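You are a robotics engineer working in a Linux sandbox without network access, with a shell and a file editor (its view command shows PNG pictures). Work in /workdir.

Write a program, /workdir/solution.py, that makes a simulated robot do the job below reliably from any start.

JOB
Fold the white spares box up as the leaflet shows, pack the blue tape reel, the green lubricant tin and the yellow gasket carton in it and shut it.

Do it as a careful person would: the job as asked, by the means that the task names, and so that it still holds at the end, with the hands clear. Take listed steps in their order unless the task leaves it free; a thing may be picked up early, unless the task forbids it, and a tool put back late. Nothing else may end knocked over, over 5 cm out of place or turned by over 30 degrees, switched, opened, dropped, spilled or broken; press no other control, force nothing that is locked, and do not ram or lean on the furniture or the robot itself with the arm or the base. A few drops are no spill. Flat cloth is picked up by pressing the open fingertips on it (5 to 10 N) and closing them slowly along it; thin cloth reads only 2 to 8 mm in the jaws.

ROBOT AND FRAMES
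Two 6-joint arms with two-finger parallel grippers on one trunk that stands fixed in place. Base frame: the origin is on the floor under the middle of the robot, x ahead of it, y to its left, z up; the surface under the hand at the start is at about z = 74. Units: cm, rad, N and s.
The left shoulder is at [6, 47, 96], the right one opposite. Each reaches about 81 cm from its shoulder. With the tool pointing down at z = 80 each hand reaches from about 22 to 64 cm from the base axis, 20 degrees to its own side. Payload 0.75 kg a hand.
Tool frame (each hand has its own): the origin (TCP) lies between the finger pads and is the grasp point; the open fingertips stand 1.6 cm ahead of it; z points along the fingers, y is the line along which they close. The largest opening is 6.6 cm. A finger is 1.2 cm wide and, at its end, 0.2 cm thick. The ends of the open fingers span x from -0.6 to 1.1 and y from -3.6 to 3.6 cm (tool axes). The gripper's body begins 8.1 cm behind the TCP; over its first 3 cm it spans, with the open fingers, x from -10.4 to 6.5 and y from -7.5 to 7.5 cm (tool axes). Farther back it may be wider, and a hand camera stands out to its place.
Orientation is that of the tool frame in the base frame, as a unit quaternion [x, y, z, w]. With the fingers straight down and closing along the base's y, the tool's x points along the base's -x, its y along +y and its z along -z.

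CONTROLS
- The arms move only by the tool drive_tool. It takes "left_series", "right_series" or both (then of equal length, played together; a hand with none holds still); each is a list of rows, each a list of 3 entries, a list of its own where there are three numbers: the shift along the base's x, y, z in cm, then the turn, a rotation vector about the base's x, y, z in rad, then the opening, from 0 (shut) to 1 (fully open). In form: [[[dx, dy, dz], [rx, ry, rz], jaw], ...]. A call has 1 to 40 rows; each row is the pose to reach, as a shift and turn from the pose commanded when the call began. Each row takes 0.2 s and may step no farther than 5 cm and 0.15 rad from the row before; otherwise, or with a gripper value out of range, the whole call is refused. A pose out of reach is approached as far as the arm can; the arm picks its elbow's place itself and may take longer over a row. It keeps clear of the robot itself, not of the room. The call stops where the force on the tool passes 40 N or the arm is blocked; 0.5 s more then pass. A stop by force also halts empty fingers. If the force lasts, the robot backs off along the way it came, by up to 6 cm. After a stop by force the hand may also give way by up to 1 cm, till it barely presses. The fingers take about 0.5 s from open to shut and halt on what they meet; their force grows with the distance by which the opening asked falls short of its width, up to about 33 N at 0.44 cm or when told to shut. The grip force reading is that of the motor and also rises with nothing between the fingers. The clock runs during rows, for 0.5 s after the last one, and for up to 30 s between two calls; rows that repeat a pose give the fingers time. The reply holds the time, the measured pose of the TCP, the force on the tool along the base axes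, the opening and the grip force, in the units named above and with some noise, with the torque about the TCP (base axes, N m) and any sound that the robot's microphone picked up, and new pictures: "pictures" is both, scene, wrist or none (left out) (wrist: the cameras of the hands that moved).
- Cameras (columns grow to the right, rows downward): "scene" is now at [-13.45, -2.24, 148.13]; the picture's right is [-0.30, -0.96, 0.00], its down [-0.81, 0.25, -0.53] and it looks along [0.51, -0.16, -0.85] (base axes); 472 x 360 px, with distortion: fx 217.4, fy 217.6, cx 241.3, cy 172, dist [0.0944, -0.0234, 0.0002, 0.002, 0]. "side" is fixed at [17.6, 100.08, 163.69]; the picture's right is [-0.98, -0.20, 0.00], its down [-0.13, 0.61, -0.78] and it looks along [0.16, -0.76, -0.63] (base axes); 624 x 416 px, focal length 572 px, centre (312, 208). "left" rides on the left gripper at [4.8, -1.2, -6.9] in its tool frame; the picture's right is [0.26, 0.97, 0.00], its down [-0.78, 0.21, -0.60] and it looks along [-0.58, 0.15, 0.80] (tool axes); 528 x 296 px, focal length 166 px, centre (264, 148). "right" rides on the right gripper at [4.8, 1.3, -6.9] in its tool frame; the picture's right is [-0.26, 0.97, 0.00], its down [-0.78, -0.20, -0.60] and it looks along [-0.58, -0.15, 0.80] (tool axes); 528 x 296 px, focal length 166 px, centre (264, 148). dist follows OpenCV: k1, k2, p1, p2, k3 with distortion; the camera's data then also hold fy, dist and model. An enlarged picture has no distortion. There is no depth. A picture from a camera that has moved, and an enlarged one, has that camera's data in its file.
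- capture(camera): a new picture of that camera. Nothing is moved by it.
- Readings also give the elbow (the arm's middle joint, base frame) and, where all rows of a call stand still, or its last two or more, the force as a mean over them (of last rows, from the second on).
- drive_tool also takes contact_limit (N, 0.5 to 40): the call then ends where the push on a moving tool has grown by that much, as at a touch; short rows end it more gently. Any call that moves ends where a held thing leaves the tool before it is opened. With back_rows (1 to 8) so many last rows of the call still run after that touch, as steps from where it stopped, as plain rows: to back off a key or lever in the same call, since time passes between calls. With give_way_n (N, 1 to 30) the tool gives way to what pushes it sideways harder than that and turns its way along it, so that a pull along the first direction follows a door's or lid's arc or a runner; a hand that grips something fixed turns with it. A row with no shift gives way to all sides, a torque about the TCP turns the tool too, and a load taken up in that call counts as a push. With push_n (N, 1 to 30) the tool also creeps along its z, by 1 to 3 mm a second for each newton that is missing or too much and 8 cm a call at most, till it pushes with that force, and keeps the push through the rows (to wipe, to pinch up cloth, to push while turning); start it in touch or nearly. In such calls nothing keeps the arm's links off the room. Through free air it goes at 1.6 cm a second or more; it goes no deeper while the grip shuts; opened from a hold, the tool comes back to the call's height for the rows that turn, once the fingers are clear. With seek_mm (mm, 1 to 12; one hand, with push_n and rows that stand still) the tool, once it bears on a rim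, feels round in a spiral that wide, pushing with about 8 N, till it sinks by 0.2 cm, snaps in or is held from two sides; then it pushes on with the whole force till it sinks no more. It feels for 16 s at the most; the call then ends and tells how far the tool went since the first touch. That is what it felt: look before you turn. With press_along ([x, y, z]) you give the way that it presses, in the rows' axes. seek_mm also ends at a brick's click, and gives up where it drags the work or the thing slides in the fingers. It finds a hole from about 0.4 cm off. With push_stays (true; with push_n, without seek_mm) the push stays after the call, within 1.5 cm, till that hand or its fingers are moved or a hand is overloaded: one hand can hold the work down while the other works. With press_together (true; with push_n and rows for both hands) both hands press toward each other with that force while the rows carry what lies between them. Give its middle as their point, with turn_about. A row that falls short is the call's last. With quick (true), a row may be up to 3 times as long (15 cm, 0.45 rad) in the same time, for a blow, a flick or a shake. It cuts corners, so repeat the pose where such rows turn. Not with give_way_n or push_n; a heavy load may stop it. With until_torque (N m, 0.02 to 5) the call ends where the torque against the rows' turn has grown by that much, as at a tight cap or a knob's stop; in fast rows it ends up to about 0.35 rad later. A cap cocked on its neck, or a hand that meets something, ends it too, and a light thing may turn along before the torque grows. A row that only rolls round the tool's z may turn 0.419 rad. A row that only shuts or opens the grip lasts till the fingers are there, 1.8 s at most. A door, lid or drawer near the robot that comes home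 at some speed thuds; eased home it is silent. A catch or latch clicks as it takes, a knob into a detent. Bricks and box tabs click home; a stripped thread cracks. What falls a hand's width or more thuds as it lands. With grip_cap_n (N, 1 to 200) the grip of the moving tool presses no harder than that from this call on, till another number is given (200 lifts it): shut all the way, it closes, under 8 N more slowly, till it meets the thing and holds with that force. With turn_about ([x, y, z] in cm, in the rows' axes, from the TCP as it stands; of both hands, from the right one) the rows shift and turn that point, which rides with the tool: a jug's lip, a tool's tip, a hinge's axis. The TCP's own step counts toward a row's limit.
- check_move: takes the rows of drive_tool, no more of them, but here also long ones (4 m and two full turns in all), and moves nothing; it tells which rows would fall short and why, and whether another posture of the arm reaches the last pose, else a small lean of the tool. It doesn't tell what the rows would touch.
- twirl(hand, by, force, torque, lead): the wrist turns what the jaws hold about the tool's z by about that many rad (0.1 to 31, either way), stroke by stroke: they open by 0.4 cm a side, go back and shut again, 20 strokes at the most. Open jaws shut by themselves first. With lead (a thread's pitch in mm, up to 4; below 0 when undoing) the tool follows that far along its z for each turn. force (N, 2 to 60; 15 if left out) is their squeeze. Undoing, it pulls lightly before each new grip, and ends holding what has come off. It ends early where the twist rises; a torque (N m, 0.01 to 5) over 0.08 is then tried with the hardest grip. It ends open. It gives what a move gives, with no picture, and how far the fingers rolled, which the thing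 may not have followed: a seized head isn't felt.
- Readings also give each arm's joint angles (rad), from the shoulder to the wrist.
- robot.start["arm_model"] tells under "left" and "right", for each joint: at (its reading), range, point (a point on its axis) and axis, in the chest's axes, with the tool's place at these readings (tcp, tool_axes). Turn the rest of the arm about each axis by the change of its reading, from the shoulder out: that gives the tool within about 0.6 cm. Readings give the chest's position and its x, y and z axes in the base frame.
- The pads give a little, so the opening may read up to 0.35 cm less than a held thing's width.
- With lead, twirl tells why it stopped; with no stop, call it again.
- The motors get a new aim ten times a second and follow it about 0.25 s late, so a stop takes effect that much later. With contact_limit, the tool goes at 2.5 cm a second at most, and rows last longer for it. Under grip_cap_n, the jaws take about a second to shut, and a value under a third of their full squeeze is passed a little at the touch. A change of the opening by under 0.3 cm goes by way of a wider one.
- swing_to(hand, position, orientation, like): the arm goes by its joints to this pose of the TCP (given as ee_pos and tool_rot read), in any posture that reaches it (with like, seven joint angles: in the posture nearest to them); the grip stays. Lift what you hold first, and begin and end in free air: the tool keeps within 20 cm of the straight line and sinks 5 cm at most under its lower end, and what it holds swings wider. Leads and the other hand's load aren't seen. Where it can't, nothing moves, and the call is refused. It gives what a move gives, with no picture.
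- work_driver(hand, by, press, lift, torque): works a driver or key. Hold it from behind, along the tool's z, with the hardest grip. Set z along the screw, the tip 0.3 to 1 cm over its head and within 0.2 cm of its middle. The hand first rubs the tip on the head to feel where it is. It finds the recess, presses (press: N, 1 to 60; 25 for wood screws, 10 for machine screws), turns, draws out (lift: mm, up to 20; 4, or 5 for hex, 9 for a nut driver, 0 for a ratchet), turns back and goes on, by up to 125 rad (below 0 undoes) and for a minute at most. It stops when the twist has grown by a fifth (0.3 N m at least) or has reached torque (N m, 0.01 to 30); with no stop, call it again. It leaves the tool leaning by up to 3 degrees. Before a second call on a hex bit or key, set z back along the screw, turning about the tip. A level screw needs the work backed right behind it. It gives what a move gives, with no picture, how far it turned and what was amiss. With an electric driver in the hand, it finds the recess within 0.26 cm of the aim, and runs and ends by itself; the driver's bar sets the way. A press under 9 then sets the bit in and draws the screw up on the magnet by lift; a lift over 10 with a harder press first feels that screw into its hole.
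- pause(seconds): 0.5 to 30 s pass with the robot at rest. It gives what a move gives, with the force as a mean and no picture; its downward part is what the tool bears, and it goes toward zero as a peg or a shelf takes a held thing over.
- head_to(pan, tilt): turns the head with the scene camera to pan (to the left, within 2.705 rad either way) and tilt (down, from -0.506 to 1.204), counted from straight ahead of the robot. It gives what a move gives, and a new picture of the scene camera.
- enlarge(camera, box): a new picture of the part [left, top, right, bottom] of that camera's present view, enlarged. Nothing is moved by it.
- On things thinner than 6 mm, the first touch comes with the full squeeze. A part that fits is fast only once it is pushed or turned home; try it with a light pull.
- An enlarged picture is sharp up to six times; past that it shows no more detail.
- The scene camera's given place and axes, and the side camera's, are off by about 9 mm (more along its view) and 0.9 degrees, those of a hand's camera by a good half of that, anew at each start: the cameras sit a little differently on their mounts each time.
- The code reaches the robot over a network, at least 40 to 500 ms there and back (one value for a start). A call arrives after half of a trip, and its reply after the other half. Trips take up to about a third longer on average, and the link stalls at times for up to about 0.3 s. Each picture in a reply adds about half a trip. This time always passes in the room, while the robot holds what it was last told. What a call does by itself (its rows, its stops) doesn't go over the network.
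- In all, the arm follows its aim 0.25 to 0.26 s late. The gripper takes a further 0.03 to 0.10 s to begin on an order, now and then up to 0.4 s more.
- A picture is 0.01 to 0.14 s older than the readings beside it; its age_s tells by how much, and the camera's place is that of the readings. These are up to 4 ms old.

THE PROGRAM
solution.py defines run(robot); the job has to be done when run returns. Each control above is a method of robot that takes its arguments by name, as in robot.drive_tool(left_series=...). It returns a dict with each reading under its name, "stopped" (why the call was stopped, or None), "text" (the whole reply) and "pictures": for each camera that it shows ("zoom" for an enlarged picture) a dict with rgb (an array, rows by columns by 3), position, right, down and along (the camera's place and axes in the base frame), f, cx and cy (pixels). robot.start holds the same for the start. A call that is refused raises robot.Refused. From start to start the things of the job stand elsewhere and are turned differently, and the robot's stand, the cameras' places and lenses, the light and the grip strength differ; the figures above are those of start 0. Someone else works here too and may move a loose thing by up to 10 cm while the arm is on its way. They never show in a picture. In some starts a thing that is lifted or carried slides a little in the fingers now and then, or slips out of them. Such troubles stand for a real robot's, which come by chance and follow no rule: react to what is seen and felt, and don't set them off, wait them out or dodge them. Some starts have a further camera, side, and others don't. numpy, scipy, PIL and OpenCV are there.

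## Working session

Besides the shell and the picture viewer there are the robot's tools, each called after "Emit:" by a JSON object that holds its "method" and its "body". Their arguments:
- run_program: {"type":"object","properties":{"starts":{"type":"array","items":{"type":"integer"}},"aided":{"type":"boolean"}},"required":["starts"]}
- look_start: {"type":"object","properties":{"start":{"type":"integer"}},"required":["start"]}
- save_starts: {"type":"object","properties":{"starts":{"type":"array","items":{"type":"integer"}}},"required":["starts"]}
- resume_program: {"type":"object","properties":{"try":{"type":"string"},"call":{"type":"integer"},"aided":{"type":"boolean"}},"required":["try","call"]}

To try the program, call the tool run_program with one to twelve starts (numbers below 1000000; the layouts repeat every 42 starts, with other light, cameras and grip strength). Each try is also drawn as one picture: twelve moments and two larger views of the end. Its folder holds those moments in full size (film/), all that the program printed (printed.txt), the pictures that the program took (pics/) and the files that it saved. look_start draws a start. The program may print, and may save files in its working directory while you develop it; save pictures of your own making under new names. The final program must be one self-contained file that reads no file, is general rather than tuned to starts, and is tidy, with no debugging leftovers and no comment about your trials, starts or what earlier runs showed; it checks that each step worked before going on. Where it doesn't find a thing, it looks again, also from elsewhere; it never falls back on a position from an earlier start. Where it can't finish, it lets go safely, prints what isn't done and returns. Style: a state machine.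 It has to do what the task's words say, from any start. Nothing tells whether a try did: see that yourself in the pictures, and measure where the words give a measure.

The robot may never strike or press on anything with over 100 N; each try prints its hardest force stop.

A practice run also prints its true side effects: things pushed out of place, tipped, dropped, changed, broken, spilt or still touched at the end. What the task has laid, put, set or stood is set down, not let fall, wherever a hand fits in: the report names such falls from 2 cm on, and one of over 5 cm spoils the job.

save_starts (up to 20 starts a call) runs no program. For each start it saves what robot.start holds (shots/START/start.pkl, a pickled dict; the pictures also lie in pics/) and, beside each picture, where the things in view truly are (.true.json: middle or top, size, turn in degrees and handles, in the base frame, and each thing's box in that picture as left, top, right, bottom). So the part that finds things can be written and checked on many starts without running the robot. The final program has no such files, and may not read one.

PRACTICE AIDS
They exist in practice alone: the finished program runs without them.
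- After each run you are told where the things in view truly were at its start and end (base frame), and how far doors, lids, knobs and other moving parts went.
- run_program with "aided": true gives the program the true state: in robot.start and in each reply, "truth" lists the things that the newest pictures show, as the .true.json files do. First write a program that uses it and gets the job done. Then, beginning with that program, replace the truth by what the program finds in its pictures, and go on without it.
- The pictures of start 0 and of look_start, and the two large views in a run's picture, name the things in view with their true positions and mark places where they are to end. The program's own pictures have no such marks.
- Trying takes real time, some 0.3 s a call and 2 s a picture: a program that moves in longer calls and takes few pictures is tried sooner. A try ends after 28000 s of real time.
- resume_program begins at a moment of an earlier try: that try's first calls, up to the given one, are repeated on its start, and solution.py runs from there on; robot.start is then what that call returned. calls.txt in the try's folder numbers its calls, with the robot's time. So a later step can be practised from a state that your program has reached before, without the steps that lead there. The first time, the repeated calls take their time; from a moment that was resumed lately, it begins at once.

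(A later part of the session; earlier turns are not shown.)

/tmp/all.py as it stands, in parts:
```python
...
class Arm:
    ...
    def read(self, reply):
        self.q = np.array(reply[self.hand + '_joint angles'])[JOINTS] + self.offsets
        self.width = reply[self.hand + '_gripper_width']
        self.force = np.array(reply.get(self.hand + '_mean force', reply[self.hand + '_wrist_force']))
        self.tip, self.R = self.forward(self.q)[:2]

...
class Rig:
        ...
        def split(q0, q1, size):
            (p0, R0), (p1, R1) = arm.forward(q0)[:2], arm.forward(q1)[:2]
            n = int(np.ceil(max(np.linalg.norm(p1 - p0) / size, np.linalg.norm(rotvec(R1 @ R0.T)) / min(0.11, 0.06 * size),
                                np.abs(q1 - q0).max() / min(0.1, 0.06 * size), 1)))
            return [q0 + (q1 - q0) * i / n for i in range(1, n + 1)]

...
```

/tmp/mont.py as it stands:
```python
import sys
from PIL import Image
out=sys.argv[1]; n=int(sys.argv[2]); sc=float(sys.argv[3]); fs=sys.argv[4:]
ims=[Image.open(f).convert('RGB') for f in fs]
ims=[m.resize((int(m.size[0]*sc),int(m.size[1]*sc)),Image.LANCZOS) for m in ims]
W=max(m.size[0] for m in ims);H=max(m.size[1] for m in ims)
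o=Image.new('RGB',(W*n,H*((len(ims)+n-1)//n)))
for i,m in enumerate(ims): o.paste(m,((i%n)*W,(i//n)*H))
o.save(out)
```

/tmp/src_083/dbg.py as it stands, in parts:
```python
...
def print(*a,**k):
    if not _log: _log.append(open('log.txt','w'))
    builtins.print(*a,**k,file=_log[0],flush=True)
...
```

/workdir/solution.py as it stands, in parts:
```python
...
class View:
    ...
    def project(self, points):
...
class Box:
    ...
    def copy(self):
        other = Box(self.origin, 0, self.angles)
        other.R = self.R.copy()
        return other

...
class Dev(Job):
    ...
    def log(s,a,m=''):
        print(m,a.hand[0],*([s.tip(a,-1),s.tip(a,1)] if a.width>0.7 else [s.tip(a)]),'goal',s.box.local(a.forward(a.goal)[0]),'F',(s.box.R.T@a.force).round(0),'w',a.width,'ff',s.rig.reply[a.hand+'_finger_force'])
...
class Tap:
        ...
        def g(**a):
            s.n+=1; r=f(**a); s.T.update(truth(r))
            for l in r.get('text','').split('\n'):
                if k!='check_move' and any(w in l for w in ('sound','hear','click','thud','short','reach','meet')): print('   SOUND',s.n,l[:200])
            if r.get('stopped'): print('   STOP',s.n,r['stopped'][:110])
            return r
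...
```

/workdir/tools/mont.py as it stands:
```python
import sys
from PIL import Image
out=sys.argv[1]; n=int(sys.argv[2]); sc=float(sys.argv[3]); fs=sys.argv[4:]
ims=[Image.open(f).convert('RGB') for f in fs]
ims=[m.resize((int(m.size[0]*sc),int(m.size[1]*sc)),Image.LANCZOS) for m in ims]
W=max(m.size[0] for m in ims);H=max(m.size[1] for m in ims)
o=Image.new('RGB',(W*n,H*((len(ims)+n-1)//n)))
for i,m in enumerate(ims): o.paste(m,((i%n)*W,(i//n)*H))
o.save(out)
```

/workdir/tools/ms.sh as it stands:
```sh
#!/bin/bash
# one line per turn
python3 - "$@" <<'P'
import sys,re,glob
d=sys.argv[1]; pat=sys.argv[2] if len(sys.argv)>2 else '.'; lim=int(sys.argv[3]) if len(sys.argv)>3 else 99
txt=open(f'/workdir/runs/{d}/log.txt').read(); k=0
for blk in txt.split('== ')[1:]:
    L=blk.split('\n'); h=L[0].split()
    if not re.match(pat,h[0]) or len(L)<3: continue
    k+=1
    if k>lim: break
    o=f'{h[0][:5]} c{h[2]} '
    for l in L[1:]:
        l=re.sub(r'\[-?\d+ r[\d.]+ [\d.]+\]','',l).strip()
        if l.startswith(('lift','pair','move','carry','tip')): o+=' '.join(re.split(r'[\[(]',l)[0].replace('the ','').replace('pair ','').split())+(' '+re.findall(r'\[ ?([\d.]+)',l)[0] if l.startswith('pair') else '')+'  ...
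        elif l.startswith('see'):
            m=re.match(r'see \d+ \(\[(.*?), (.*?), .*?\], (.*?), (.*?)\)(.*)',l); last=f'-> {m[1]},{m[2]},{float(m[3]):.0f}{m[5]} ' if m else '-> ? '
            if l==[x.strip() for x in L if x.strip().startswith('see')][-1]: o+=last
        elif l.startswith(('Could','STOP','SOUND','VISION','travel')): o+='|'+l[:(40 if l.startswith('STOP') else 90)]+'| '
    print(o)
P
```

```bash
cd /workdir; cat src/find.py
```

```text
# ---------------------------------------------------------------- finding things on the table
MAP_X, MAP_Y, MAP_STEP = (5.0, 80.0), (-45.0, 65.0), 0.25
STAND_EDGE, STAND_TOP = 19.5, 85.5


def map_points(height):
    x, y = np.meshgrid(np.arange(*MAP_X, MAP_STEP), np.arange(*MAP_Y, MAP_STEP), indexing='ij')
    return np.dstack([x, y, np.full_like(x, height)])


def map_cells(points):
    return (np.asarray(points)[..., :2] - [MAP_X[0], MAP_Y[0]]) / MAP_STEP


def disc(diameter):
    return cv2.getStructuringElement(cv2.MORPH_ELLIPSE, (int(diameter / MAP_STEP) | 1,) * 2)


def morph(mask, how, diameter):
    return cv2.morphologyEx(mask.astype(np.uint8), how, disc(diameter)) > 0


def distances(mask):
    return cv2.distanceTransform((~mask).astype(np.uint8), cv2.DIST_L2, 5) * MAP_STEP


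def find_blank(view):
    """The flat blank, as the turn and place at which its outline best parts white from table brown."""
    px = view.project(map_points(TABLE + CARD))
    light, brown = view.sample(view.light, px), view.sample(view.brown, px)
    seen = view.inside(px)
    white_level = np.percentile(light[seen], 95)
    white = (light > white_level - 0.45) & seen
    table = (brown > np.median(brown[white]) + 0.25) & ~white & seen
    half = int(30 / MAP_STEP)
    white, table = (np.pad(m.astype(np.float32), half) for m in (white, table))
    best = (-np.inf,)
    for yaw in np.radians(np.arange(-180, 180, 4)):
        shape = np.zeros((2 * half + 1,) * 2, np.uint8)
        for _, _, _, outline in PANELS.values():
            corners = np.array(outline) @ turn([0, 0, yaw])[:2, :2].T / MAP_STEP + half
            cv2.fillPoly(shape, [np.round(corners[:, ::-1]).astype(np.int32)], 1)
        ring = (cv2.dilate(shape, np.ones((13, 13), np.uint8)) - shape).astype(np.float32)
        shape = shape.astype(np.float32)
        score = (cv2.matchTemplate(white, 0.3 * shape - ring, cv2.TM_CCORR)
                 + cv2.matchTemplate(table, ring - 1.5 * shape, cv2.TM_CCORR))
        i, j = np.unravel_index(np.argmax(score), score.shape)
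        if score[i, j] > best[0]:
            best = (score[i, j], MAP_X[0] + i * MAP_STEP, MAP_Y[0] + j * MAP_STEP, yaw)
    return Box([best[1], best[2], TABLE], best[3]), best[0] * MAP_STEP ** 2


class Thing:
    """One of the things to pack: a flat block with rounded corners, told by its colour. Its place is under its middle."""

    def __init__(self, name, size, rounding, colour, slot):
        self.name, self.size, self.rounding, self.colour, self.slot = name, np.array(size), rounding, colour, np.array(slot)
        self.round, self.radius = rounding > 1, np.mean(size[:2]) / 2 + (rounding < 1)
        self.place, self.yaw, self.inside = None, 0.0, False

    def solid(self, place, yaw):
        """Points round its lower and upper rim."""
        a = np.linspace(0, 2 * np.pi, 32, endpoint=False) + 0.1
        out = np.c_[np.cos(a), np.sin(a)]
        rim = np.sign(out) * (self.size[:2] / 2 - self.rounding) + self.rounding * out
        return np.vstack([np.c_[rim, np.full(len(a), h)] for h in (0, self.size[2])]) @ turn(UP * yaw).T + place

    def gap(self, points):
        """How far each point is from it."""
        p = (points - self.place) @ turn(UP * self.yaw)
        beside = np.linalg.norm(np.maximum(np.abs(p[..., :2]) - self.size[:2] / 2 + self.rounding, 0), axis=-1) - self.rounding
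        return np.maximum(beside, p[..., 2] - self.size[2])

    def guesses(self, view, mask, near, within):
        """The places and turns at which its top best covers the pixels of its colour."""
        points = map_points(TABLE + 0.8 * self.size[2])
        px = view.project(points)
        top = morph((view.sample(mask, px) > 0) & view.inside(px), cv2.MORPH_CLOSE, 1.0).astype(np.float32)
        cells = MAP_STEP * np.dstack([*np.mgrid[-22:23, -22:23], np.full((45, 45), -99)])
        probe, scores = copy(self), []
        yaws = [0.0] if self.round else np.radians(np.arange(0, 180, 15))
        for probe.place, probe.yaw in product([np.zeros(3)], yaws):
            gap = probe.gap(cells)
            kernel = (gap < 0) - 1.0 * ((gap > 0.7) & (gap < 1.7))
            scores.append(cv2.filter2D(top, -1, kernel / np.sum(gap < 0)))
        score = np.max(scores, 0) * (np.linalg.norm(points[..., :2] - near[:2], axis=2) < within)
        for _ in range(4):
            cell = np.unravel_index(np.argmax(score), score.shape)
            if score[cell] < 0.3:
                return
            yield points[cell] * [1, 1, 0], yaws[np.argmax([s[cell] for s in scores])]
            score[np.linalg.norm(points - points[cell], axis=2) < 3] = 0

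    def match(self, view, mask, place, yaw):
        """Moves its outline onto that of the coloured patch there: (misfit in cm, place, turn)."""
        window = np.zeros(mask.shape, np.uint8)
        grown = place + (self.solid(place, yaw) - place) * [1.3, 1.3, 1]
        cv2.fillConvexPoly(window, cv2.convexHull(np.round(view.project(grown)).astype(np.int32)), 1)
        patch = np.argwhere(mask & window)[:, ::-1]
        if len(patch) < 20:
            return np.inf, place, yaw
        a = np.linspace(0, 2 * np.pi, 36, endpoint=False)
        ways = np.array([np.cos(a), np.sin(a)])
        scale = np.linalg.norm(place - view.eye) / view.f[0]

        def reach(x):
            return scale * (view.project(self.solid(np.r_[x[:2], place[2]], x[2])) @ ways).max(0)

        seen, x = scale * ((patch @ ways).max(0) + 0.5), np.r_[place[:2], yaw]
        for _ in range(10):
            miss = seen - reach(x)
            J = np.array([reach(x + 0.02 * e) - reach(x - 0.02 * e) for e in np.eye(3)]).T / 0.04
            weight = 1 / (1 + (miss / 0.15) ** 2)
            x += np.linalg.solve(J.T @ (J * weight[:, None]) + 0.3 * np.eye(3), J.T @ (weight * miss))
        return np.mean(np.minimum(np.abs(miss), 0.8)), np.r_[x[:2], place[2]], x[2]

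    def find(self, view, box, near, within):
        """Looks for it within so many cm of a place; tells whether it was found."""
        mask = cv2.morphologyEx(self.colour(*view.hues()).astype(np.uint8), cv2.MORPH_OPEN, np.ones((2, 2), np.uint8), anchor=(0, 0))
        found = [self.match(view, mask, place + (box.origin[2] + CARD * box.holds(place)) * UP, yaw)
                 for place, yaw in self.guesses(view, mask, near, within)]
        misfit, place, yaw = min(found, key=lambda f: f[0], default=(np.inf, None, 0))
        self.misfits = [round(float(f[0]), 2) for f in found]  #dev
        if misfit < 0.3:
            self.place, self.yaw, self.inside = place, yaw, box.holds(place)
        return misfit < 0.3


def things():
    return [Thing('blue tape reel', (5.0, 5.0, 1.6), 2.5, lambda red, yellow: yellow < -0.2, (-5.0, -0.9)),
            Thing('green lubricant tin', (4.4, 4.4, 1.7), 2.2, lambda red, yellow: (red < -0.15) & (yellow > 0.05), (-1.0, 2.8)),
            Thing('yellow gasket carton', (6.2, 4.2, 1.8), 0.05, lambda red, yellow: (yellow > 0.52) & (red < 0.3), (4.4, -1.2))]


class Clutter:
    """What else stands on the table. Small things count as low; large ones, such as the leaflet, as tall."""
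    LOW = 3.4

    def __init__(self, view, box, things):
        points = map_points(TABLE)
        px = view.project(points)
        light, red, yellow = (view.sample(image, px) for image in (view.light, *view.hues()))
        hidden = STAND_EDGE + (STAND_EDGE - view.eye[0]) * (STAND_TOP - TABLE) / (view.eye[2] - STAND_TOP)
        self.seen = view.inside(px) & (points[..., 0] > hidden)
        own = np.zeros(light.shape, np.uint8)
        for solid in [box.world(np.c_[p[3], np.zeros(len(p[3]))]) for p in PANELS.values()] + [t.solid(t.place, t.yaw) for t in things]:
            cv2.fillConvexPoly(own, cv2.convexHull(np.round(map_cells(view.on_table(solid))[:, ::-1]).astype(np.int32)), 1)
        known = self.seen & ~morph(own, cv2.MORPH_DILATE, 2.2)
        wood = (red > 0.09) & (yellow > 0.03) & (yellow < 0.5)
        near = known & (points[..., 0] < 58)
        grey_bench = (wood & near).sum(0) < 0.3 * near.sum(0)
        self.wood_edge = MAP_Y[0] + MAP_STEP * np.argmax(np.cumsum(np.where(grey_bench, 1, -1) * near.any(0)))
        light, red, yellow = (image - np.where(grey_bench, *(np.median(image[near & side]) if np.any(near & side) else 0 for side in (grey_bench, wood)))
                              for image in (light, red, yellow))
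        rough = cv2.morphologyEx(light, cv2.MORPH_GRADIENT, disc(0.75))
        free = np.where(grey_bench, (np.hypot(red, yellow) < 0.075) & (light < 0.35) & (rough < 0.13), wood & (rough < 0.24)) & (light > -0.8)
        seam = morph(np.tile(grey_bench, (len(light), 1)), cv2.MORPH_GRADIENT, 3)
        taken = morph(known & ~seam & ~morph(free | ~known, cv2.MORPH_OPEN, 2.25), cv2.MORPH_OPEN, 1.75)
        self.tall = distances(morph(taken, cv2.MORPH_OPEN, 9))
        first = int(map_cells([hidden, 0])[0]) + 1
        taken[:first] = taken[first:first + int(6 / MAP_STEP)].any(0)
        self.low = distances(taken)

    def gap(self, points):
        """How far each point is from the clutter."""
        i, j = np.moveaxis(np.clip(np.round(map_cells(points)), 0, np.array(self.low.shape) - 1).astype(int), -1, 0)
        height = points[..., 2] - TABLE
        return np.minimum(np.maximum(self.low[i, j], height - self.LOW), np.maximum(self.tall[i, j], 0.15 * height))
```

```bash
cd /workdir; awk '/^== pack/{c++} c==1' runs/083_start5/log.txt | grep -v "price\|track" | cut -c1-220; ls runs/083_start5/film; ls runs/083_start5/pics | grep -E "^(79|80|81|82)" | grep png | tr '\n' ' '
```

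```text
== pack call 805 t 2043 real 1545 spot [34.6  1.6 -6.6  0. ]
   move blue tape reel right 2.5 [ 28.83 -38.46  74.1 ] -> [29.52  1.23 74.38] spin 0.35 [-0.19  0.09 -0.98]
   thing blue tape reel [ 28.73 -38.3   74.1 ] [0.17, 0.44, 0.35] err [0.   0.09] 0 local [ -1.27 -40.26  -0.  ]
 r [ -2.01 -42.53   0.3 ] [ -0.29 -37.88   0.28] goal [ -1.35 -40.23   0.41] F [-1. -1.  1.] w 4.96 ff 10.5
 r [ -2.1  -42.44   4.37] [ -0.4  -37.78   4.41] goal [ -1.35 -40.23   4.21] F [ 0. -0. -3.] w 4.96 ff 10.7
   STOP 815 stopped in row 8 (right hand): the force on the tool passed its limit at 43 N (the readings are from after the
 r [ -2.82 -37.87   4.41] [ -0.66 -33.41   4.25] goal [ -1.74 -35.64   4.33] F [-1. -0.  0.] w 4.96 ff 10.8
   STOP 816 stopped in row 5 (right hand): the force on the tool passed its limit at 46 N (the readings are from after the
 r [ -3.09 -36.87   4.52] [ -0.5  -32.66   4.2 ] goal [ -1.8  -34.77   4.36] F [-3. -1.  2.] w 4.96 ff 10.6
   STOP 817 stopped in row 9 (right hand): the force on the tool passed its limit at 41 N (the readings are from after the
 r [ -3.34 -36.03   4.1 ] [ -0.36 -32.09   3.59] goal [ -1.85 -34.06   3.84] F [ 1.  1. -1.] w 4.96 ff 11.2
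   STOP 820 stopped in row 9 (right hand): the force on the tool passed its limit at 47 N (the readings are from after the
   thing blue tape reel None []
   see 823 ([34.3, 1.8, 74.1], -6.0, 0) 
   VISION err [ 0.1 -0.1 -0.3  0. ] {} 0s
00_0s.png
01_57s.png
02_125s.png
03_201s.png
04_325s.png
05_534s.png
06_830s.png
07_1035s.png
08_1290s.png
09_1596s.png
10_1979s.png
11_2425s.png
799_zoom.png 801_zoom.png 802_zoom.png 803_zoom.png 829_zoom.png 
```

```bash
cd /workdir; ls runs/083_start5/pics | grep -E "^(80|81|82)" | tr '\n' ' '; python3 tools/mont.py /tmp/m.png 3 1.0 runs/083_start5/pics/80[6-9]_right.png runs/083_start5/pics/82[0-9]_right.png runs/083_start5/film/11_2425s.png 2>&1 | tail -1; python3 - <<'E'
import pickle,sys
sys.path.insert(0,'/workdir/tools')
import re
print(open('/workdir/runs/083_start5/calls.txt').read().split('\n')[805:823])
E
```

```text
801_zoom.json 801_zoom.png 802_zoom.json 802_zoom.png 803_zoom.json 803_zoom.png 829_zoom.json 829_zoom.png FileNotFoundError: [Errno 2] No such file or directory: 'runs/083_start5/pics/80[6-9]_right.png'
['806 2052.7 s drive_tool', '807 2052.9 s capture', '808 2054.5 s drive_tool', '809 2056.0 s drive_tool', '810 2057.0 s drive_tool', '811 2059.3 s drive_tool', '812 2061.0 s drive_tool', '813 2061.9 s drive_tool', '814 2062.9 s drive_tool', '815 2065.3 s drive_tool', '816 2067.1 s drive_tool', '817 2069.7 s drive_tool', '818 2070.6 s drive_tool', '819 2072.2 s drive_tool', '820 2074.6 s drive_tool', '821 2074.9 s capture', '822 2081.9 s drive_tool', '823 2082.1 s enlarge']
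```

View /tmp/m.png

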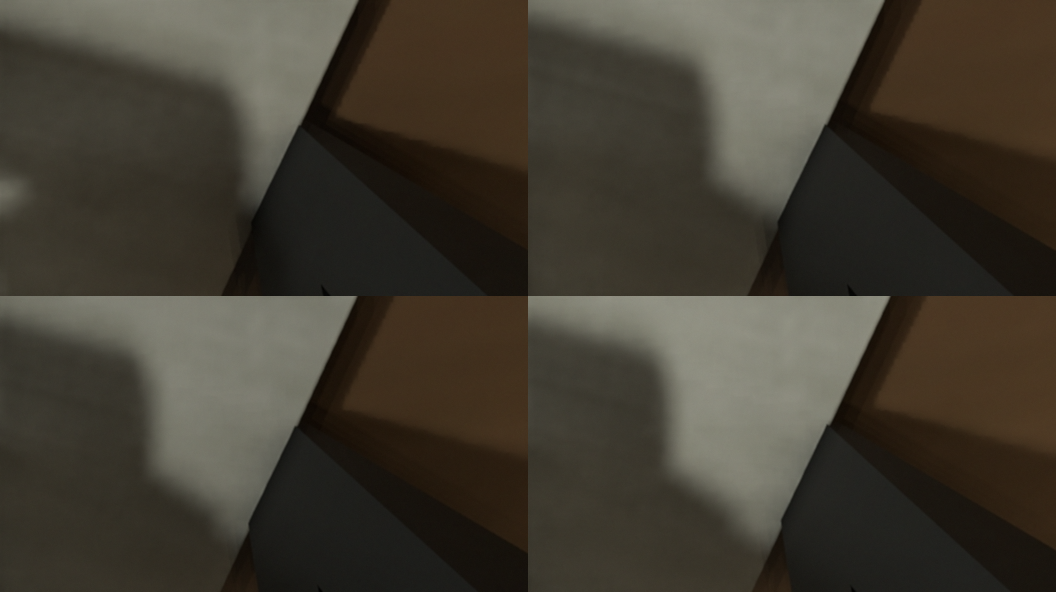

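```bash
cd /workdir; python3 tools/mont.py /tmp/m.png 2 1.0 runs/083_start5/film/10_1979s.png runs/083_start5/film/11_2425s.png; python3 -c "
from PIL import Image; print(Image.open('/tmp/m.png').size)"
```

```text
(1280, 400)
```

View /tmp/m.png

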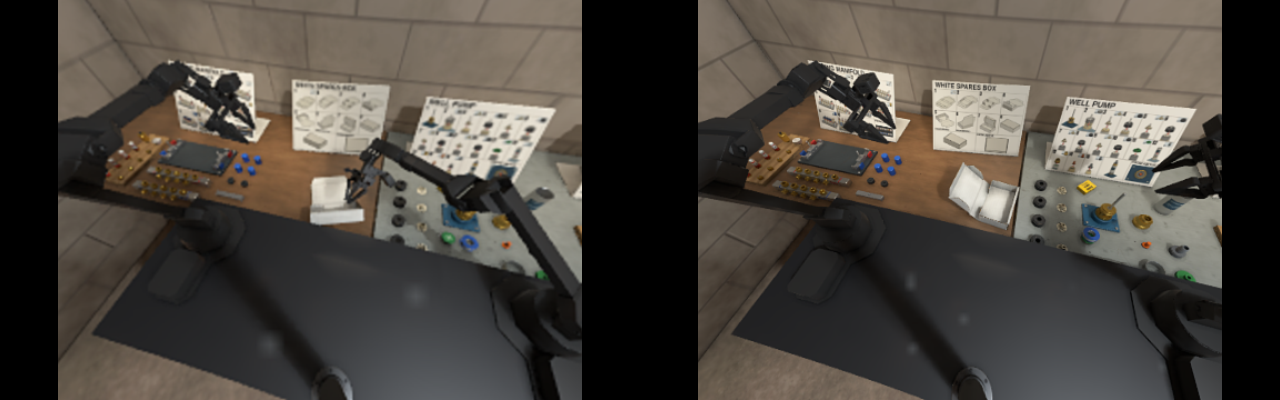

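```bash
cd /workdir; cat tools/dev.py | head -40; cat > /tmp/cm.py <<'E'
import sys; sys.path.insert(0,'/workdir/tools')
import pickle, numpy as np, cv2, importlib.util, types, re
src=open('/workdir/solution.py').read(); g={'__name__':'sol'}; exec(src,g); g['register']()
ims=[]
for d in sys.argv[1:]:
    cl,zone,view=pickle.load(open(f'/workdir/runs/{d}/base.pkl','rb'))
    P=g['map_points'](74.0); px=view.project(P).astype(np.float32)
    im=cv2.remap(view.rgb,px[...,0],px[...,1],cv2.INTER_LINEAR).copy()
    im=(im*1.3).clip(0,255).astype(np.uint8)
    im[(cl.low>0)&(cl.low<0.4)]=(255,255,0); im[(cl.tall>0)&(cl.tall<0.4)]=(255,0,0)
    z=zone.query(P[...,:2])[0]; im[(z>2.6)&(z<2.9)]=(0,255,255)
    for m in re.finditer(r'-> \[ *([-\d.]+) +([-\d.]+)',open(f'/workdir/runs/{d}/log.txt').read().split('== sides')[0]):
        c=g['map_cells']([float(m[1]),float(m[2])]); cv2.circle(im,(int(c[1]),int(c[0])),10,(255,0,255),1)
    ims.append(np.ascontiguousarray(im[::-1,::-1][:250])); print(d,cl.wood_edge)
while len(ims)%3: ims.append(ims[0]*0)
cv2.imwrite('/tmp/m.png',np.vstack([np.hstack(ims[i:i+3]) for i in range(0,len(ims),3)])[...,::-1])
E
python3 /tmp/cm.py 083_start{1,2,5,9,12,16,20,27} 082_start23
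```

```text
import pickle, os, time, glob, sys, json
for _f in ('head','vision','arm','find','track','calib','work','steps','job'):
    if os.path.exists(f'/workdir/src/{_f}.py'): exec(open(f'/workdir/src/{_f}.py').read())
np.set_printoptions(precision=2,suppress=True,linewidth=200)
def draw(box,view,sc=1.5):
    im=cv2.resize(view.rgb,None,fx=sc,fy=sc,interpolation=cv2.INTER_CUBIC)
    k,w,px,n,t=visible_edges(box,view)
    for p,tt in zip(px,t): cv2.circle(im,tuple(np.round(((p+.5)*sc-.5)*8).astype(int)),9,[(255,0,0),(0,200,0),(0,90,255)][tt],-1,cv2.LINE_AA,3)
    return im
def sheet(ims,n,out='/tmp/m.png'):
    H=max(i.shape[0] for i in ims);W=max(i.shape[1] for i in ims)
    o=np.zeros((H*((len(ims)+n-1)//n),W*n,3),np.uint8)
    for i,m in enumerate(ims): o[(i//n)*H:(i//n)*H+m.shape[0],(i%n)*W:(i%n)*W+m.shape[1]]=m
    cv2.imwrite(out,o[...,::-1])
def ld(f): return pickle.load(open(f,'rb'))
def truth0(s):
    seen={}
    for f in glob.glob(f'/workdir/shots/{s}/pics/*.true.json'):
        for t in json.load(open(f))['things']: seen[t['name']]=t
    return seen
083_start1 -21.25
083_start2 -11.0
083_start5 -6.5
083_start9 -12.0
083_start12 -21.0
083_start16 -6.0
083_start20 -25.25
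083_start27 -16.75Traceback (most recent call last):
  File "/tmp/cm.py", line 14, in <module>
    ims.append(np.ascontiguousarray(im[::-1,::-1][:250])); print(d,cl.wood_edge)
                                                                   ^^^^^^^^^^^^
AttributeError: 'Clutter' object has no attribute 'wood_edge'
```

View /tmp/m.png

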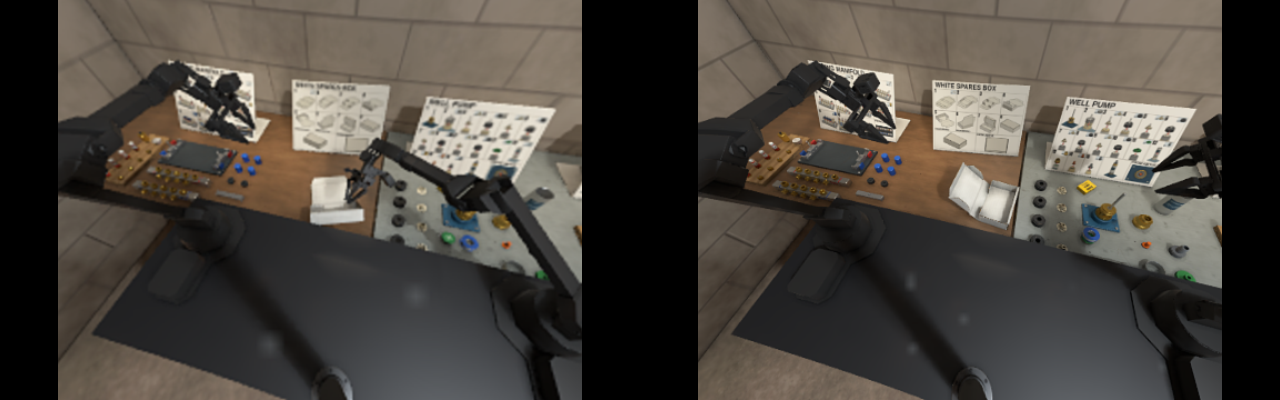

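```bash
cd /workdir; python3 /tmp/cm.py 083_start{1,2,5,9,12,16,20,27} >/dev/null
```

```text
(no output)
```

View /tmp/m.png

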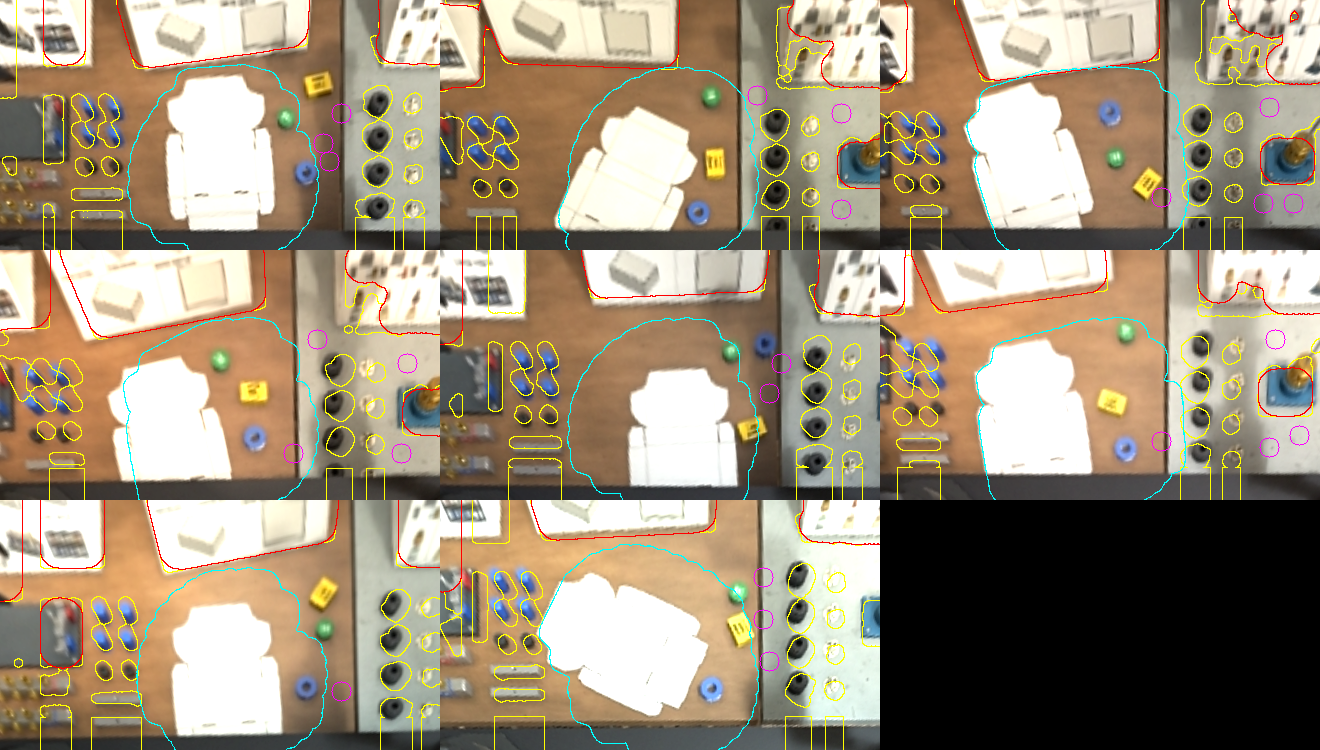

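```bash
cd /workdir; tools/ms.sh 083_start27 "wings|tuck|pack" 30 | cut -c1-170 | tail -9; for s in 27 12 1; do echo "#### $s"; awk '/^== close/{c++} c==1' runs/083_start$s/log.txt | grep -v "price\|track" | sed 's/  */ /g; s/\. / /g; s/\[ /[/g' | cut -c1-700; done; grep thing runs/083_start27/log.txt | tail -6 | cut -c1-150
```

```text
wings c623 carry box left 5.9 -> 25.6,8.5,-69 |VISION err [-0.1  0.3 -0.2  0. ] {} 0s| 
wings c636 fold wingR right 2.6 -> 25.4,8.5,-68 top 82 inner 97 wingR 98 |VISION err [-0.2  0.3 -0.8 -0.4] {} 1s| 
tuck c669 carry box right 13.3 -> 35.0,2.4,-5 |VISION err [-0.3  0.2 -0.8  0. ] {} 0s| 
tuck c683 -> 34.9,2.3,-5 back 40 lid 0 flap 48 |VISION err [-0.2  0.2 -0.7  0. ] {} 3s| 
pack c699 move blue tape reel right 0.5 -> 34.6,1.3,-4 |VISION err [-0.2  0.2 -0.6  0. ] {} 0s| 
pack c723 move green lubricant tin right 1.2 -> 34.5,1.2,-4 |VISION err [-0.2  0.2 -0.5  0. ] {} 0s| 
pack c748 move yellow gasket carton right 3.2 -> 34.4,-0.1,-6 |VISION err [-0.2  0.2 -0.7  0. ] {} 0s| 
pack c771 move green lubricant tin left 0.3 -> 34.5,0.1,-6 |VISION err [-0.3  0.2 -0.7  0. ] {} 0s| 
pack c793 move green lubricant tin left 0.3 -> 34.4,0.5,-6 |VISION err [-0.2  0.2 -0.8  0. ] {} 0s| 
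#### 27
== close call 812 t 1762 real 1278 spot [34.2 0 -6.6 0 ]
 pair shut the lid left [1.6 0.7 0.9 6.3] [0 1 0] hold [0 -5.2 4.9] [0 0.59 -0.81] 0
 travel via 1 -0.2 -0.5
[12.4 11.8] [12.3 11.7] [12.3 11.7] [1 1 -4.][8.7 13.2] [8.6 13.2] [8.6 13.2] [-4 3 1.][5.6 13.4] [5.5 13.4] [5.5 13.4] [-5 5 0.][4.3 12.8] [4.3 12.9] [4.3 12.9] [-4 5 2.][3 11.9] [3 11.9] [4.5 10.6] [-4 5 4.][1.7 10.7] [1.7 10.8] [5.4 7.4] [1 0 5.][1.8 8.1] [1.7 8.3] [6.6 3.9] [1 -2 5.] l [-0.13 1.47 7.36] [-0.17 6.38 2.94] goal [-0.01 3.71 5.31] F [-4 3 4.] w 6.61 ff 0.4
 l [0.07 1.21 6.46] [0.06 6.13 2.04] goal [-0.01 3.71 4.27] F [-5 4 6.] w 6.61 ff 0.6
 l [0.07 1.15 6.42] [0.1 6.05 2.03] goal [0 3.7 4.28] F [3 -3 -1.] w 6.58 ff 0.2
 r [0.04 -6.38 7.07] goal [0 -6.34 6.83] F [-4 -5 3.] w 0.0 ff 7.8
 l [-0.04 1.45 6.18] [-0.07 6.35 1.79] goal [0 3.7 4.28] F [4 -2 -3.] w 6.58 ff 0.5
 r [-0.08 -5.97 6.38] goal [-0.01 -5.92 6.47] F [-1 -5 3.] w 0.0 ff 8.3
 l [0.05 1.54 6.19] [0.08 6.47 1.82] goal [-0 3.7 4.27] F [4 -1 -5.] w 6.59 ff 0.6
 r [0.07 -5.35 6.27] goal [-0.01 -5.37 6.18] F [-3 -8 3.] w 0.0 ff 8.6
 l [0.1 1.55 6.34] [0.08 6.45 1.93] goal [0 3.7 4.28] F [3 1 -5.] w 6.59 ff 1.0
 r [0.09 -5.01 6.09] goal [-0.01 -5 6.11] F [-3 -9 2.] w 0.0 ff 7.7
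 l [0.16 1.32 6.37] [0.13 6.22 1.97] goal [-0 3.7 4.28] F [4 -1 -6.] w 6.59 ff 0.6
 r [0.03 -5.07 6.04] goal [-0 -5 6.11] F [-3 -11 3.] w 0.0 ff 8.2
 l [0.06 1.23 6.29] [0.04 6.11 1.87] goal [0 3.7 3.9] F [3 0 1.] w 6.59 ff 0.8
 r [0.08 -4.87 5.82] goal [0 -5.1 5.45] F [-1 -6 4.] w 0.0 ff 8.1
 l [0.06 1.21 6.26] [0.05 6.09 1.83] goal [-0 3.7 3.55] F [-3 4 6.] w 6.59 ff 0.8
 r [-0.22 -4.96 5.04] goal [-0 -5.22 5 ] F [1 -2 4.] w 0.0 ff 7.9
 l [0.02 1.14 6.08] [0.15 6.01 1.63] goal [-0.01 3.91 3.01] F [-2 2 14.] w 6.6 ff 1.2
 l [0.06 1.18 6 ] [0.18 6.03 1.51] goal [-0.01 3.91 2.62] F [-7 9 26.] w 6.61 ff 0.7
 STOP 847 stopped in row 2 (left hand): the force on the tool passed its limit at 40 N (the readings are from after the 
 l [0.22 0.94 6.02] [0.29 5.71 1.46] goal [0.26 3.32 3.74] F [-1 2 4.] w 6.6 ff 1.2
 l [0.26 0.96 6.01] [0.35 5.76 1.48] goal [-0 3.9 2.3] F [-3 2 20.] w 6.6 ff 0.8
 travel via 1 0.7 0.4
 see 856 ([34.6, -0.8, 74.1], -6.0, 0) back 56 lid 45 flap 55
 VISION err [-0.2 0.2 -0.5 0 ] {'back': -6, 'top': -4, 'inner': 4} 3s
#### 12
== close call 786 t 1780 real 1245 spot [34.6 0.1 -6.2 0 ]
 pair shut the lid left [1.5 0.7 0.8 6.3] [0 1 0] hold [0 -5.2 4.9] [0 0.59 -0.81] 0
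 travel via 1 0.1 -0.2
[12.4 11.8] [12.3 11.7] [12.3 11.7] [-0 0 -4.][8.6 13.2] [8.5 13.4] [8.5 13.4] [-4 3 0.][5.6 13.4] [5.5 13.2] [5.5 13.2] [-4 4 2.][4.3 12.8] [4.2 12.8] [4.2 12.8] [-4 4 3.][3 11.9] [2.9 11.9] [4.4 10.6] [-3 5 3.][1.7 10.7] [1.8 10.5] [5.6 7.1] [-2 4 3.][1.8 8.1] [1.6 8.4] [6.5 4 ] [-0 -1 5.] l [0.13 1.5 7.48] [0.08 6.4 3.07] goal [-0.01 3.71 5.31] F [-4 3 5.] w 6.59 ff 0.1
 l [0.13 1.27 6.63] [0.14 6.16 2.22] goal [-0.01 3.71 4.27] F [-3 4 6.] w 6.59 ff 0.0
 l [-0.07 1.36 6.36] [-0.03 6.28 1.98] goal [-0 3.7 4.28] F [-2 2 3.] w 6.59 ff 0.1
 r [-0.07 -6.53 6.83] goal [0 -6.34 6.82] F [-2 -4 3.] w 0.01 ff 25.9
 l [-0.14 1.28 6.28] [-0.14 6.19 1.88] goal [0 3.7 4.28] F [2 -0 -1.] w 6.59 ff 0.0
 r [-0.04 -5.76 6.47] goal [-0.01 -5.91 6.47] F [-2 -5 3.] w 0.01 ff 25.9
 l [0.02 1.45 6.26] [0.02 6.38 1.88] goal [-0 3.7 4.28] F [3 0 -3.] w 6.59 ff 0.1
 r [0.11 -5.32 6.28] goal [-0 -5.37 6.19] F [-2 -7 4.] w 0.01 ff 25.7
 l [0.13 1.46 6.24] [0.08 6.36 1.83] goal [0 3.7 4.28] F [5 0 -3.] w 6.59 ff 0.1
 r [0.15 -5.17 6.16] goal [0 -5 6.11] F [-3 -9 3.] w 0.01 ff 25.9
 l [0.06 1.43 6.29] [0.08 6.35 1.9 ] goal [-0 3.7 4.27] F [5 0 -5.] w 6.59 ff 0.1
 r [0.04 -4.99 6.09] goal [-0 -5 6.11] F [-1 -10 3.] w 0.01 ff 25.5
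 l [-0 1.29 6.18] [-0.01 6.18 1.76] goal [0 3.7 3.9] F [-1 4 0.] w 6.59 ff 0.0
 r [0.02 -4.9 5.66] goal [0 -5.1 5.45] F [1 -5 2.] w 0.01 ff 25.9
 l [0.06 1.34 5.95] [0.05 6.22 1.53] goal [-0 3.7 3.55] F [-5 7 3.] w 6.59 ff 0.2
 r [-0.11 -5.09 5.07] goal [-0 -5.22 5 ] F [1 -4 3.] w 0.01 ff 25.4
 l [-0.26 1.06 5.59] [-0.13 5.96 1.18] goal [-0.01 3.91 3.01] F [0 -1 8.] w 6.59 ff 0.3
 l [-0.12 1.38 4.57] [-0.13 6.3 0.18] goal [-0 3.91 2.62] F [-1 -1 6.] w 6.59 ff 0.0
 l [-0.07 1.4 4.58] [-0.09 6.28 0.16] goal [0 3.9 2.3] F [-2 -0 8.] w 6.58 ff 0.0
 l [-0.07 1.4 4.58] [-0.09 6.28 0.16] goal [0 3.9 2.3] F [-2 -3 6.] w 6.59 ff 0.0
 travel via 1 -1.1 -1.4
 see 832 ([34.7, 0.5, 74.1], -5.0, 0) back 87 lid 93 flap 87
 VISION err [-0.1 -0.1 -0.3 0 ] {'back': -3, 'lid': 3, 'flap': -10, 'wingL': 3} 5s
#### 1
== close call 942 t 2160 real 1556 spot [34.9 2.6 -5.3 0 ]
 pair shut the lid left [1.4 0.7 0.7 6.2] [0 1 0] hold [0 -5.2 4.9] [0 0.59 -0.81] 0
 travel via 1 -0.3 -0.6
[12.1 11.9] [11.9 11.9] [11.9 11.9] [1 1 -3.][8.3 13.2] [8.2 13.3] [8.2 13.3] [-4 4 1.][5.6 13.4] [5.6 13.3] [5.6 13.3] [-4 4 1.][4.3 12.8] [4.2 12.9] [4.2 12.9] [-4 5 2.][3 11.9] [3 12.] [4.5 10.6] [-4 4 3.][1.7 10.7] [1.8 10.5] [5.5 7.2] [1 1 4.][1.8 8.1] [1.8 8.4] [6.6 3.9] [0 -1 5.] l [0.12 1.35 7.34] [0.08 6.26 2.94] goal [-0.01 3.71 5.31] F [-4 4 3.] w 6.6 ff 0.2
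 l [0 1.18 6.58] [0.02 6.1 2.17] goal [0 3.7 4.28] F [0 2 4.] w 6.61 ff 0.9
 l [-0.13 1.28 6.37] [-0.12 6.16 1.99] goal [0 3.7 4.28] F [0 -1 1.] w 6.56 ff 0.0
 r [-0.06 -6.36 7.12] goal [0 -6.36 6.85] F [-2 -5 3.] w 0.0 ff 22.5
 l [-0.05 1.45 6.29] [-0.04 6.35 1.91] goal [-0 3.7 4.28] F [1 -0 -0.] w 6.58 ff 0.2
 r [0.05 -5.89 6.45] goal [-0.01 -5.93 6.48] F [-3 -7 3.] w 0.0 ff 22.8
 l [0.14 1.47 6.27] [0.11 6.36 1.87] goal [0 3.7 4.28] F [3 -1 -2.] w 6.58 ff 0.9
 r [0.1 -5.44 6.18] goal [-0.01 -5.37 6.18] F [-2 -9 3.] w 0.0 ff 22.6
 l [0.25 1.55 6.34] [0.22 6.46 1.96] goal [-0 3.7 4.27] F [5 -1 -4.] w 6.58 ff 0.7
 r [0.16 -5.07 6.13] goal [-0 -5 6.11] F [-3 -9 3.] w 0.0 ff 22.9
 l [0.06 1.22 6.39] [0.05 6.12 2 ] goal [-0 3.7 4.28] F [4 -0 -3.] w 6.58 ff 0.9
 r [0.02 -4.97 6.1 ] goal [-0 -5 6.11] F [-2 -9 2.] w 0.0 ff 23.3
 l [-0.07 1.23 6.36] [-0.06 6.13 1.97] goal [0 3.7 3.9] F [2 2 1.] w 6.58 ff 1.3
 r [-0.03 -4.9 5.8 ] goal [0 -5.11 5.45] F [0 -5 2.] w 0.0 ff 23.2
 l [0.06 1.2 6.07] [0.09 6.07 1.64] goal [-0 3.71 3.55] F [-0 4 5.] w 6.58 ff 0.7
 r [-0.14 -5.05 5.12] goal [-0 -5.22 5 ] F [0 -3 5.] w 0.0 ff 22.9
 l [0.02 1.18 5.66] [0.12 6.05 1.23] goal [-0 3.91 3.01] F [1 -1 6.] w 6.58 ff 0.7
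 l [-0.17 1.49 4.65] [-0.12 6.41 0.27] goal [-0.01 3.91 2.62] F [1 -2 5.] w 6.58 ff 0.7
 l [-0.17 1.43 4.43] [-0.14 6.32 0.04] goal [0 3.9 2.3] F [-4 1 8.] w 6.57 ff 0.3
 l [-0.14 1.4 4.47] [-0.1 6.27 0.07] goal [0 3.9 2.3] F [-5 1 6.] w 6.56 ff 0.1
 travel via 1 -0.5 -0.8
 see 987 ([35.2, 3.8, 74.1], -6.0, 0) top 79 inner 100 back 87 lid 93 flap 87
 VISION err [0.2 -0.1 -0.1 0 ] {'back': -3, 'flap': 7} 5s
   thing yellow gasket carton [ 60.6  -15.98  73.98] [0.22, 0.37, 0.44] err [-0.12  0.12] 0 local [ 27.47 -14.51  -0.  ]
   thing yellow gasket carton [38.36 -1.5  74.26] [0.24, 0.43, 0.37] err [0.04 0.11] 0 local [ 4.16 -1.83  0.28]
   thing green lubricant tin [33.61  2.32 74.26] [0.06] err [-0.21  0.03] 0 local [-0.93  2.83  0.28]
   thing green lubricant tin [34.7   2.91 74.26] [0.09] err [-0.02  0.22] 0 local [0.09 3.54 0.28]
   thing green lubricant tin [34.54  2.85 74.26] [0.09] err [-0.18  0.16] 0 local [-0.09  3.28  0.28]
   thing green lubricant tin [33.9   2.75 74.26] [0.05] err [-0.22 -0.04] 0 local [-0.72  3.1   0.28]
```

```bash
cd /workdir; for k in 2 3; do awk -v k=$k '/^== close/{c++} c==k' runs/083_start27/log.txt | grep -v "price\|track" | sed 's/  */ /g; s/\. / /g; s/\[ /[/g' | cut -c1-500 | sed 's/stopped in row.*limit//; s/(the readings.*//'; done | head -60; grep -n "wing[LR] [0-9]" runs/083_start27/log.txt | cut -c1-120 | tail -5; sed -n '/^BLOCKS\|^HAND\|^BODY/p' src/*.py; grep -n "^def \|^class " src/calib.py src/track.py
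```

```text
== close call 856 t 1823 real 1335 spot [34.4 -1.3 -6.2 0 ]
 pair shut the lid left [1.6 0.6 0.9 3 ] [0 1 0] hold [0 -5.2 4.9] [0 0.59 -0.81] 0
[5.6 12.7] [5.6 12.6] [5.6 12.6] [-5 4 1.][1.9 11.9] [1.9 11.9] [1.9 11.9] [-6 4 1.][-0.4 10.8] [-0.4 10.7] [-0.4 10.7] [-5 6 1.][-0.1 10.5] [-0.3 10.4] [-0.3 10.4] [-2 1 2.][0.3 10.1] [0.1 10 ] [1.5 8.7] [5 -5 -0.][0.6 9.8] [0.6 10.1] [4.3 6.8] [2 -3 3.][1.8 8.1] [1 10.] [5.5 5.6] [1 -2 18.] l [0.5 0.84 9.11] [0.59 5.29 4.87] goal [-0.01 3.71 5.32] F [-1 -0 22.] w 6.15 ff 0.1
 STOP 875  at 40 N 
 l [0.55 0.5 9.2 ] [0.62 4.92 4.85] goal [0.59 2.71 7.02] F [-1 2 4.] w 6.2 ff 0.1
 l [0.56 0.4 9.07] [0.74 4.81 4.73] goal [-0 3.7 4.28] F [-3 3 26.] w 6.19 ff 0.1
 r [-0.21 -6.28 6.57] goal [-0 -6.2 6.64] F [-3 -3 3.] w 0.01 ff 3.9
 STOP 881  at 40 N 
 l [0.71 0.37 9.14] [0.74 4.78 4.79] goal [0.73 2.57 6.97] F [-1 1 4.] w 6.19 ff 0.0
 r [-0.15 -5.61 6.47] goal [-0.15 -5.61 6.47] F [0 0 -0.] w 0.01 ff 3.4
 l [0.52 0.32 9.09] [0.68 4.74 4.75] goal [-0 3.7 4.28] F [-2 1 24.] w 6.19 ff 0.0
 r [-0.42 -5.34 5.87] goal [-0 -5.37 6.19] F [-2 -4 2.] w 0.01 ff 3.4
 STOP 883  at 40 N 
 l [0.61 0.34 9.07] [0.69 4.73 4.73] goal [0.65 2.53 6.9 ] F [0 -0 3.] w 6.17 ff 0.0
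 r [-0.01 -4.82 6.28] goal [-0.01 -4.82 6.28] F [0 -0 -0.] w 0.01 ff 3.5
 l [0.51 0.38 9.03] [0.68 4.79 4.73] goal [-0 3.7 4.28] F [-3 1 25.] w 6.16 ff 0.1
 r [-0.03 -4.65 6.37] goal [0 -5 6.11] F [2 1 2.] w 0.01 ff 3.3
 STOP 885  at 40 N 
 l [0.64 0.23 9.13] [0.76 4.68 4.72] goal [0.7 2.45 6.93] F [1 -1 2.] w 6.26 ff 0.1
 r [-0.22 -4.88 5.65] goal [-0.22 -4.88 5.65] F [-1 -2 2.] w 0.01 ff 3.6
 l [0.61 0.38 9.01] [0.8 4.8 4.63] goal [-0 3.7 3.55] F [-5 7 31.] w 6.23 ff 0.0
 r [-0.09 -4.84 5.52] goal [-0 -5.22 5 ] F [-0 -2 8.] w 0.01 ff 3.5
 STOP 888  at 40 N 
 l [0.6 0.08 9.21] [0.8 4.43 4.8 ] goal [0.7 2.25 7 ] F [1 0 4.] w 6.2 ff 0.0
 STOP 889  at 40 N 
 l [0.58 0.01 9.29] [0.86 4.43 4.79] goal [0.72 2.22 7.04] F [0 0 3.] w 6.31 ff 0.1
 STOP 890  at 40 N 
 l [0.6 0.02 9.28] [0.92 4.42 4.77] goal [0.76 2.22 7.02] F [-0 -0 3.] w 6.31 ff 0.0
 STOP 891  at 40 N 
 l [0.58 -0.06 9.3 ] [0.95 4.32 4.81] goal [0.77 2.13 7.06] F [1 1 3.] w 6.28 ff 0.1
 see 902 ([34.7, -2.3, 74.1], -6.0, 0) back 52 lid 53 wingR 95 flap 42
 VISION err [-0.2 0.2 -0.2 0 ] {'top': -4, 'inner': 4} 7s
== close call 902 t 1894 real 1410 spot [34.5 -2.8 -5.9 0 ]
 pair shut the lid left [1.7 0.6 1 3.6] [0 1 0] hold [0 -5.2 4.9] [0 0.69 -0.72] 0
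[4.6 12.3] [4.5 12.4] [4.5 12.4] [-5 6 0.][1.1 11.3] [1.1 11.3] [1.1 11.3] [-5 7 3.][-1.1 10 ] [-1.1 10 ] [-1.1 10 ] [-4 5 3.][-0.7 9.7] [-1.1 9.8] [-1.1 9.8] [1 -1 4.][-0.3 9.4] [-0.4 9.2] [1 7.9] [4 -5 -0.][0 9.1] [-0.2 9.7] [3.4 6.4] [4 -5 3.][1.8 8.1] [1.2 9.3] [5.7 4.9] [2 -5 14.] l [0.32 1.02 8.88] [0.34 5.54 4.63] goal [-0 3.7 5.32] F [-7 4 24.] w 6.21 ff 0.0
 STOP 925  at 44 N 
 l [0.35 0.58 9.26] [0.4 5.17 4.79] goal [0.37 2.87 7.03] F [-1 1 5.] w 6.41 ff 0.0
 l [0.45 0.42 9.06] [0.53 4.87 4.67] goal [-0.01 3.71 4.28] F [-6 4 25.] w 6.25 ff 0.0
 r [-0.16 -6.78 6.8 ] goal [0 -6.51 7.07] F [-3 -4 1.] w 0.01 ff 0.2
 STOP 931  at 40 N 
 l [0.33 0.21 9.16] [0.42 4.67 4.75] goal [0.38 2.44 6.95] F [1 0 4.] w 6.27 ff 0.1
 r [-0.3 -5.73 6.6 ] goal [-0.3 -5.73 6.6 ] F [-0 1 0.] w 0.01 ff 0.1
 l [0.35 0.35 8.99] [0.49 4.8 4.65] goal [-0 3.7 4.28] F [-2 2 22.] w 6.22 ff 0.1
 r [-0.5 -5.06 6.09] goal [-0 -5.31 6.16] F [-1 -3 3.] w 0.01 ff 0.1
 l [0.42 0.52 8.89] [0.57 4.82 4.71] goal [-0.01 3.71 4.28] F [-7 6 39.] w 6.0 ff 0.1
 r [-0.11 -4.88 6.05] goal [0 -4.95 6.1 ] F [-3 -3 2.] w 0.01 ff 0.0
 STOP 934  at 40 N 
 l [0.47 0.29 9.09] [0.59 4.7 4.74] goal [0.53 2.49 6.91] F [0 -1 3.] w 6.2 ff 0.0
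 r [-0.01 -4.97 6.01] goal [-0.01 -4.97 6.01] F [0 0 -0.] w 0.01 ff 0.1
 l [0.4 0.27 9.1 ] [0.61 4.73 4.72] goal [-0 3.7 3.9] F [-4 3 27.] w 6.26 ff 0.1
 r [0.04 -4.74 5.87] goal [0.01 -5.06 5.45] F [0 -2 5.] w 0.01 ff 0.3
 STOP 936  at 40 N 
 l [0.52 0.12 9.23] [0.62 4.67 4.67] goal [0.57 2.39 6.95] F [0 -1 3.] w 6.44 ff 0.1
 r [-0.03 -4.9 5.29] goal [-0.03 -4.9 5.29] F [-1 -1 2.] w 0.01 ff 0.0
 l [-0.24 1.75 4.59] [-0.1 6.71 0.28] goal [-0.01 3.91 3.02] F [-0 -0 6.] w 6.57 ff 1.3
 l [-0.22 1.67 4.58] [-0.2 6.58 0.21] goal [0 3.9 2.62] F [-5 5 5.] w 6.57 ff 0.9
 l [0.1 1.49 4.55] [0.06 6.37 0.15] goal [0 3.91 2.3 ] F [-6 6 8.] w 6.57 ff 0.5
 l [0.24 1.44 4.62] [0.24 6.3 0.21] goal [0 3.9 2.3] F [-5 4 5.] w 6.57 ff 1.0
 travel via 1 -0.1 -0.4
 see 950 ([34.9, -6.6, 74.1], -4.0, 0) sideR 91 top 88 inner 91 back 52 lid 53 wingL 93 flap 25
353:   see 623 ([25.2, 7.4, 78.1], -67.0, 42) wingR 13
369:   see 669 ([25.4, 8.5, 78.1], -68.0, 42) top 82 inner 97 wingR 98
512:   see 902 ([34.7, -2.3, 74.1], -6.0, 0) back 52 lid 53 wingR 95 flap 42
543:   see 950 ([34.9, -6.6, 74.1], -4.0, 0) sideR 91 top 88 inner 91 back 52 lid 53 wingL 93 flap 25
655:   see 1103 ([36.1, -3.1, 74.1], -3.0, 0) back 52 lid 53 wingR 90 flap 28
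BLOCKS = np.array([[[-2, -7.6, -12.5], [2, 7.6, -9.3]], [[2, -3, -16], [5, 3, -8.8]], [[5, -3, -16], [7.5, 3, -10]],
BODY = block_points(BLOCKS)
HAND = hand_shape(OPENING)[0]
HANDS = ('left', 'right')
src/calib.py:9:def block_points(blocks, spacing=2.5):
src/calib.py:18:def finger_blocks(width):
src/calib.py:24:def block_gap(points, pose, blocks=BLOCKS):
src/calib.py:33:def hand_shape(width):
src/calib.py:40:def hand_gap(pose, width, other_pose, other_width):
src/calib.py:45:def clearance(tip, R):
src/calib.py:53:def camera_on_fingers(arm, pic):
src/calib.py:79:class Calibration:
src/track.py:10:class Sight:
src/track.py:58:def track(box, sights, outcomes, loose, wide=False):
```

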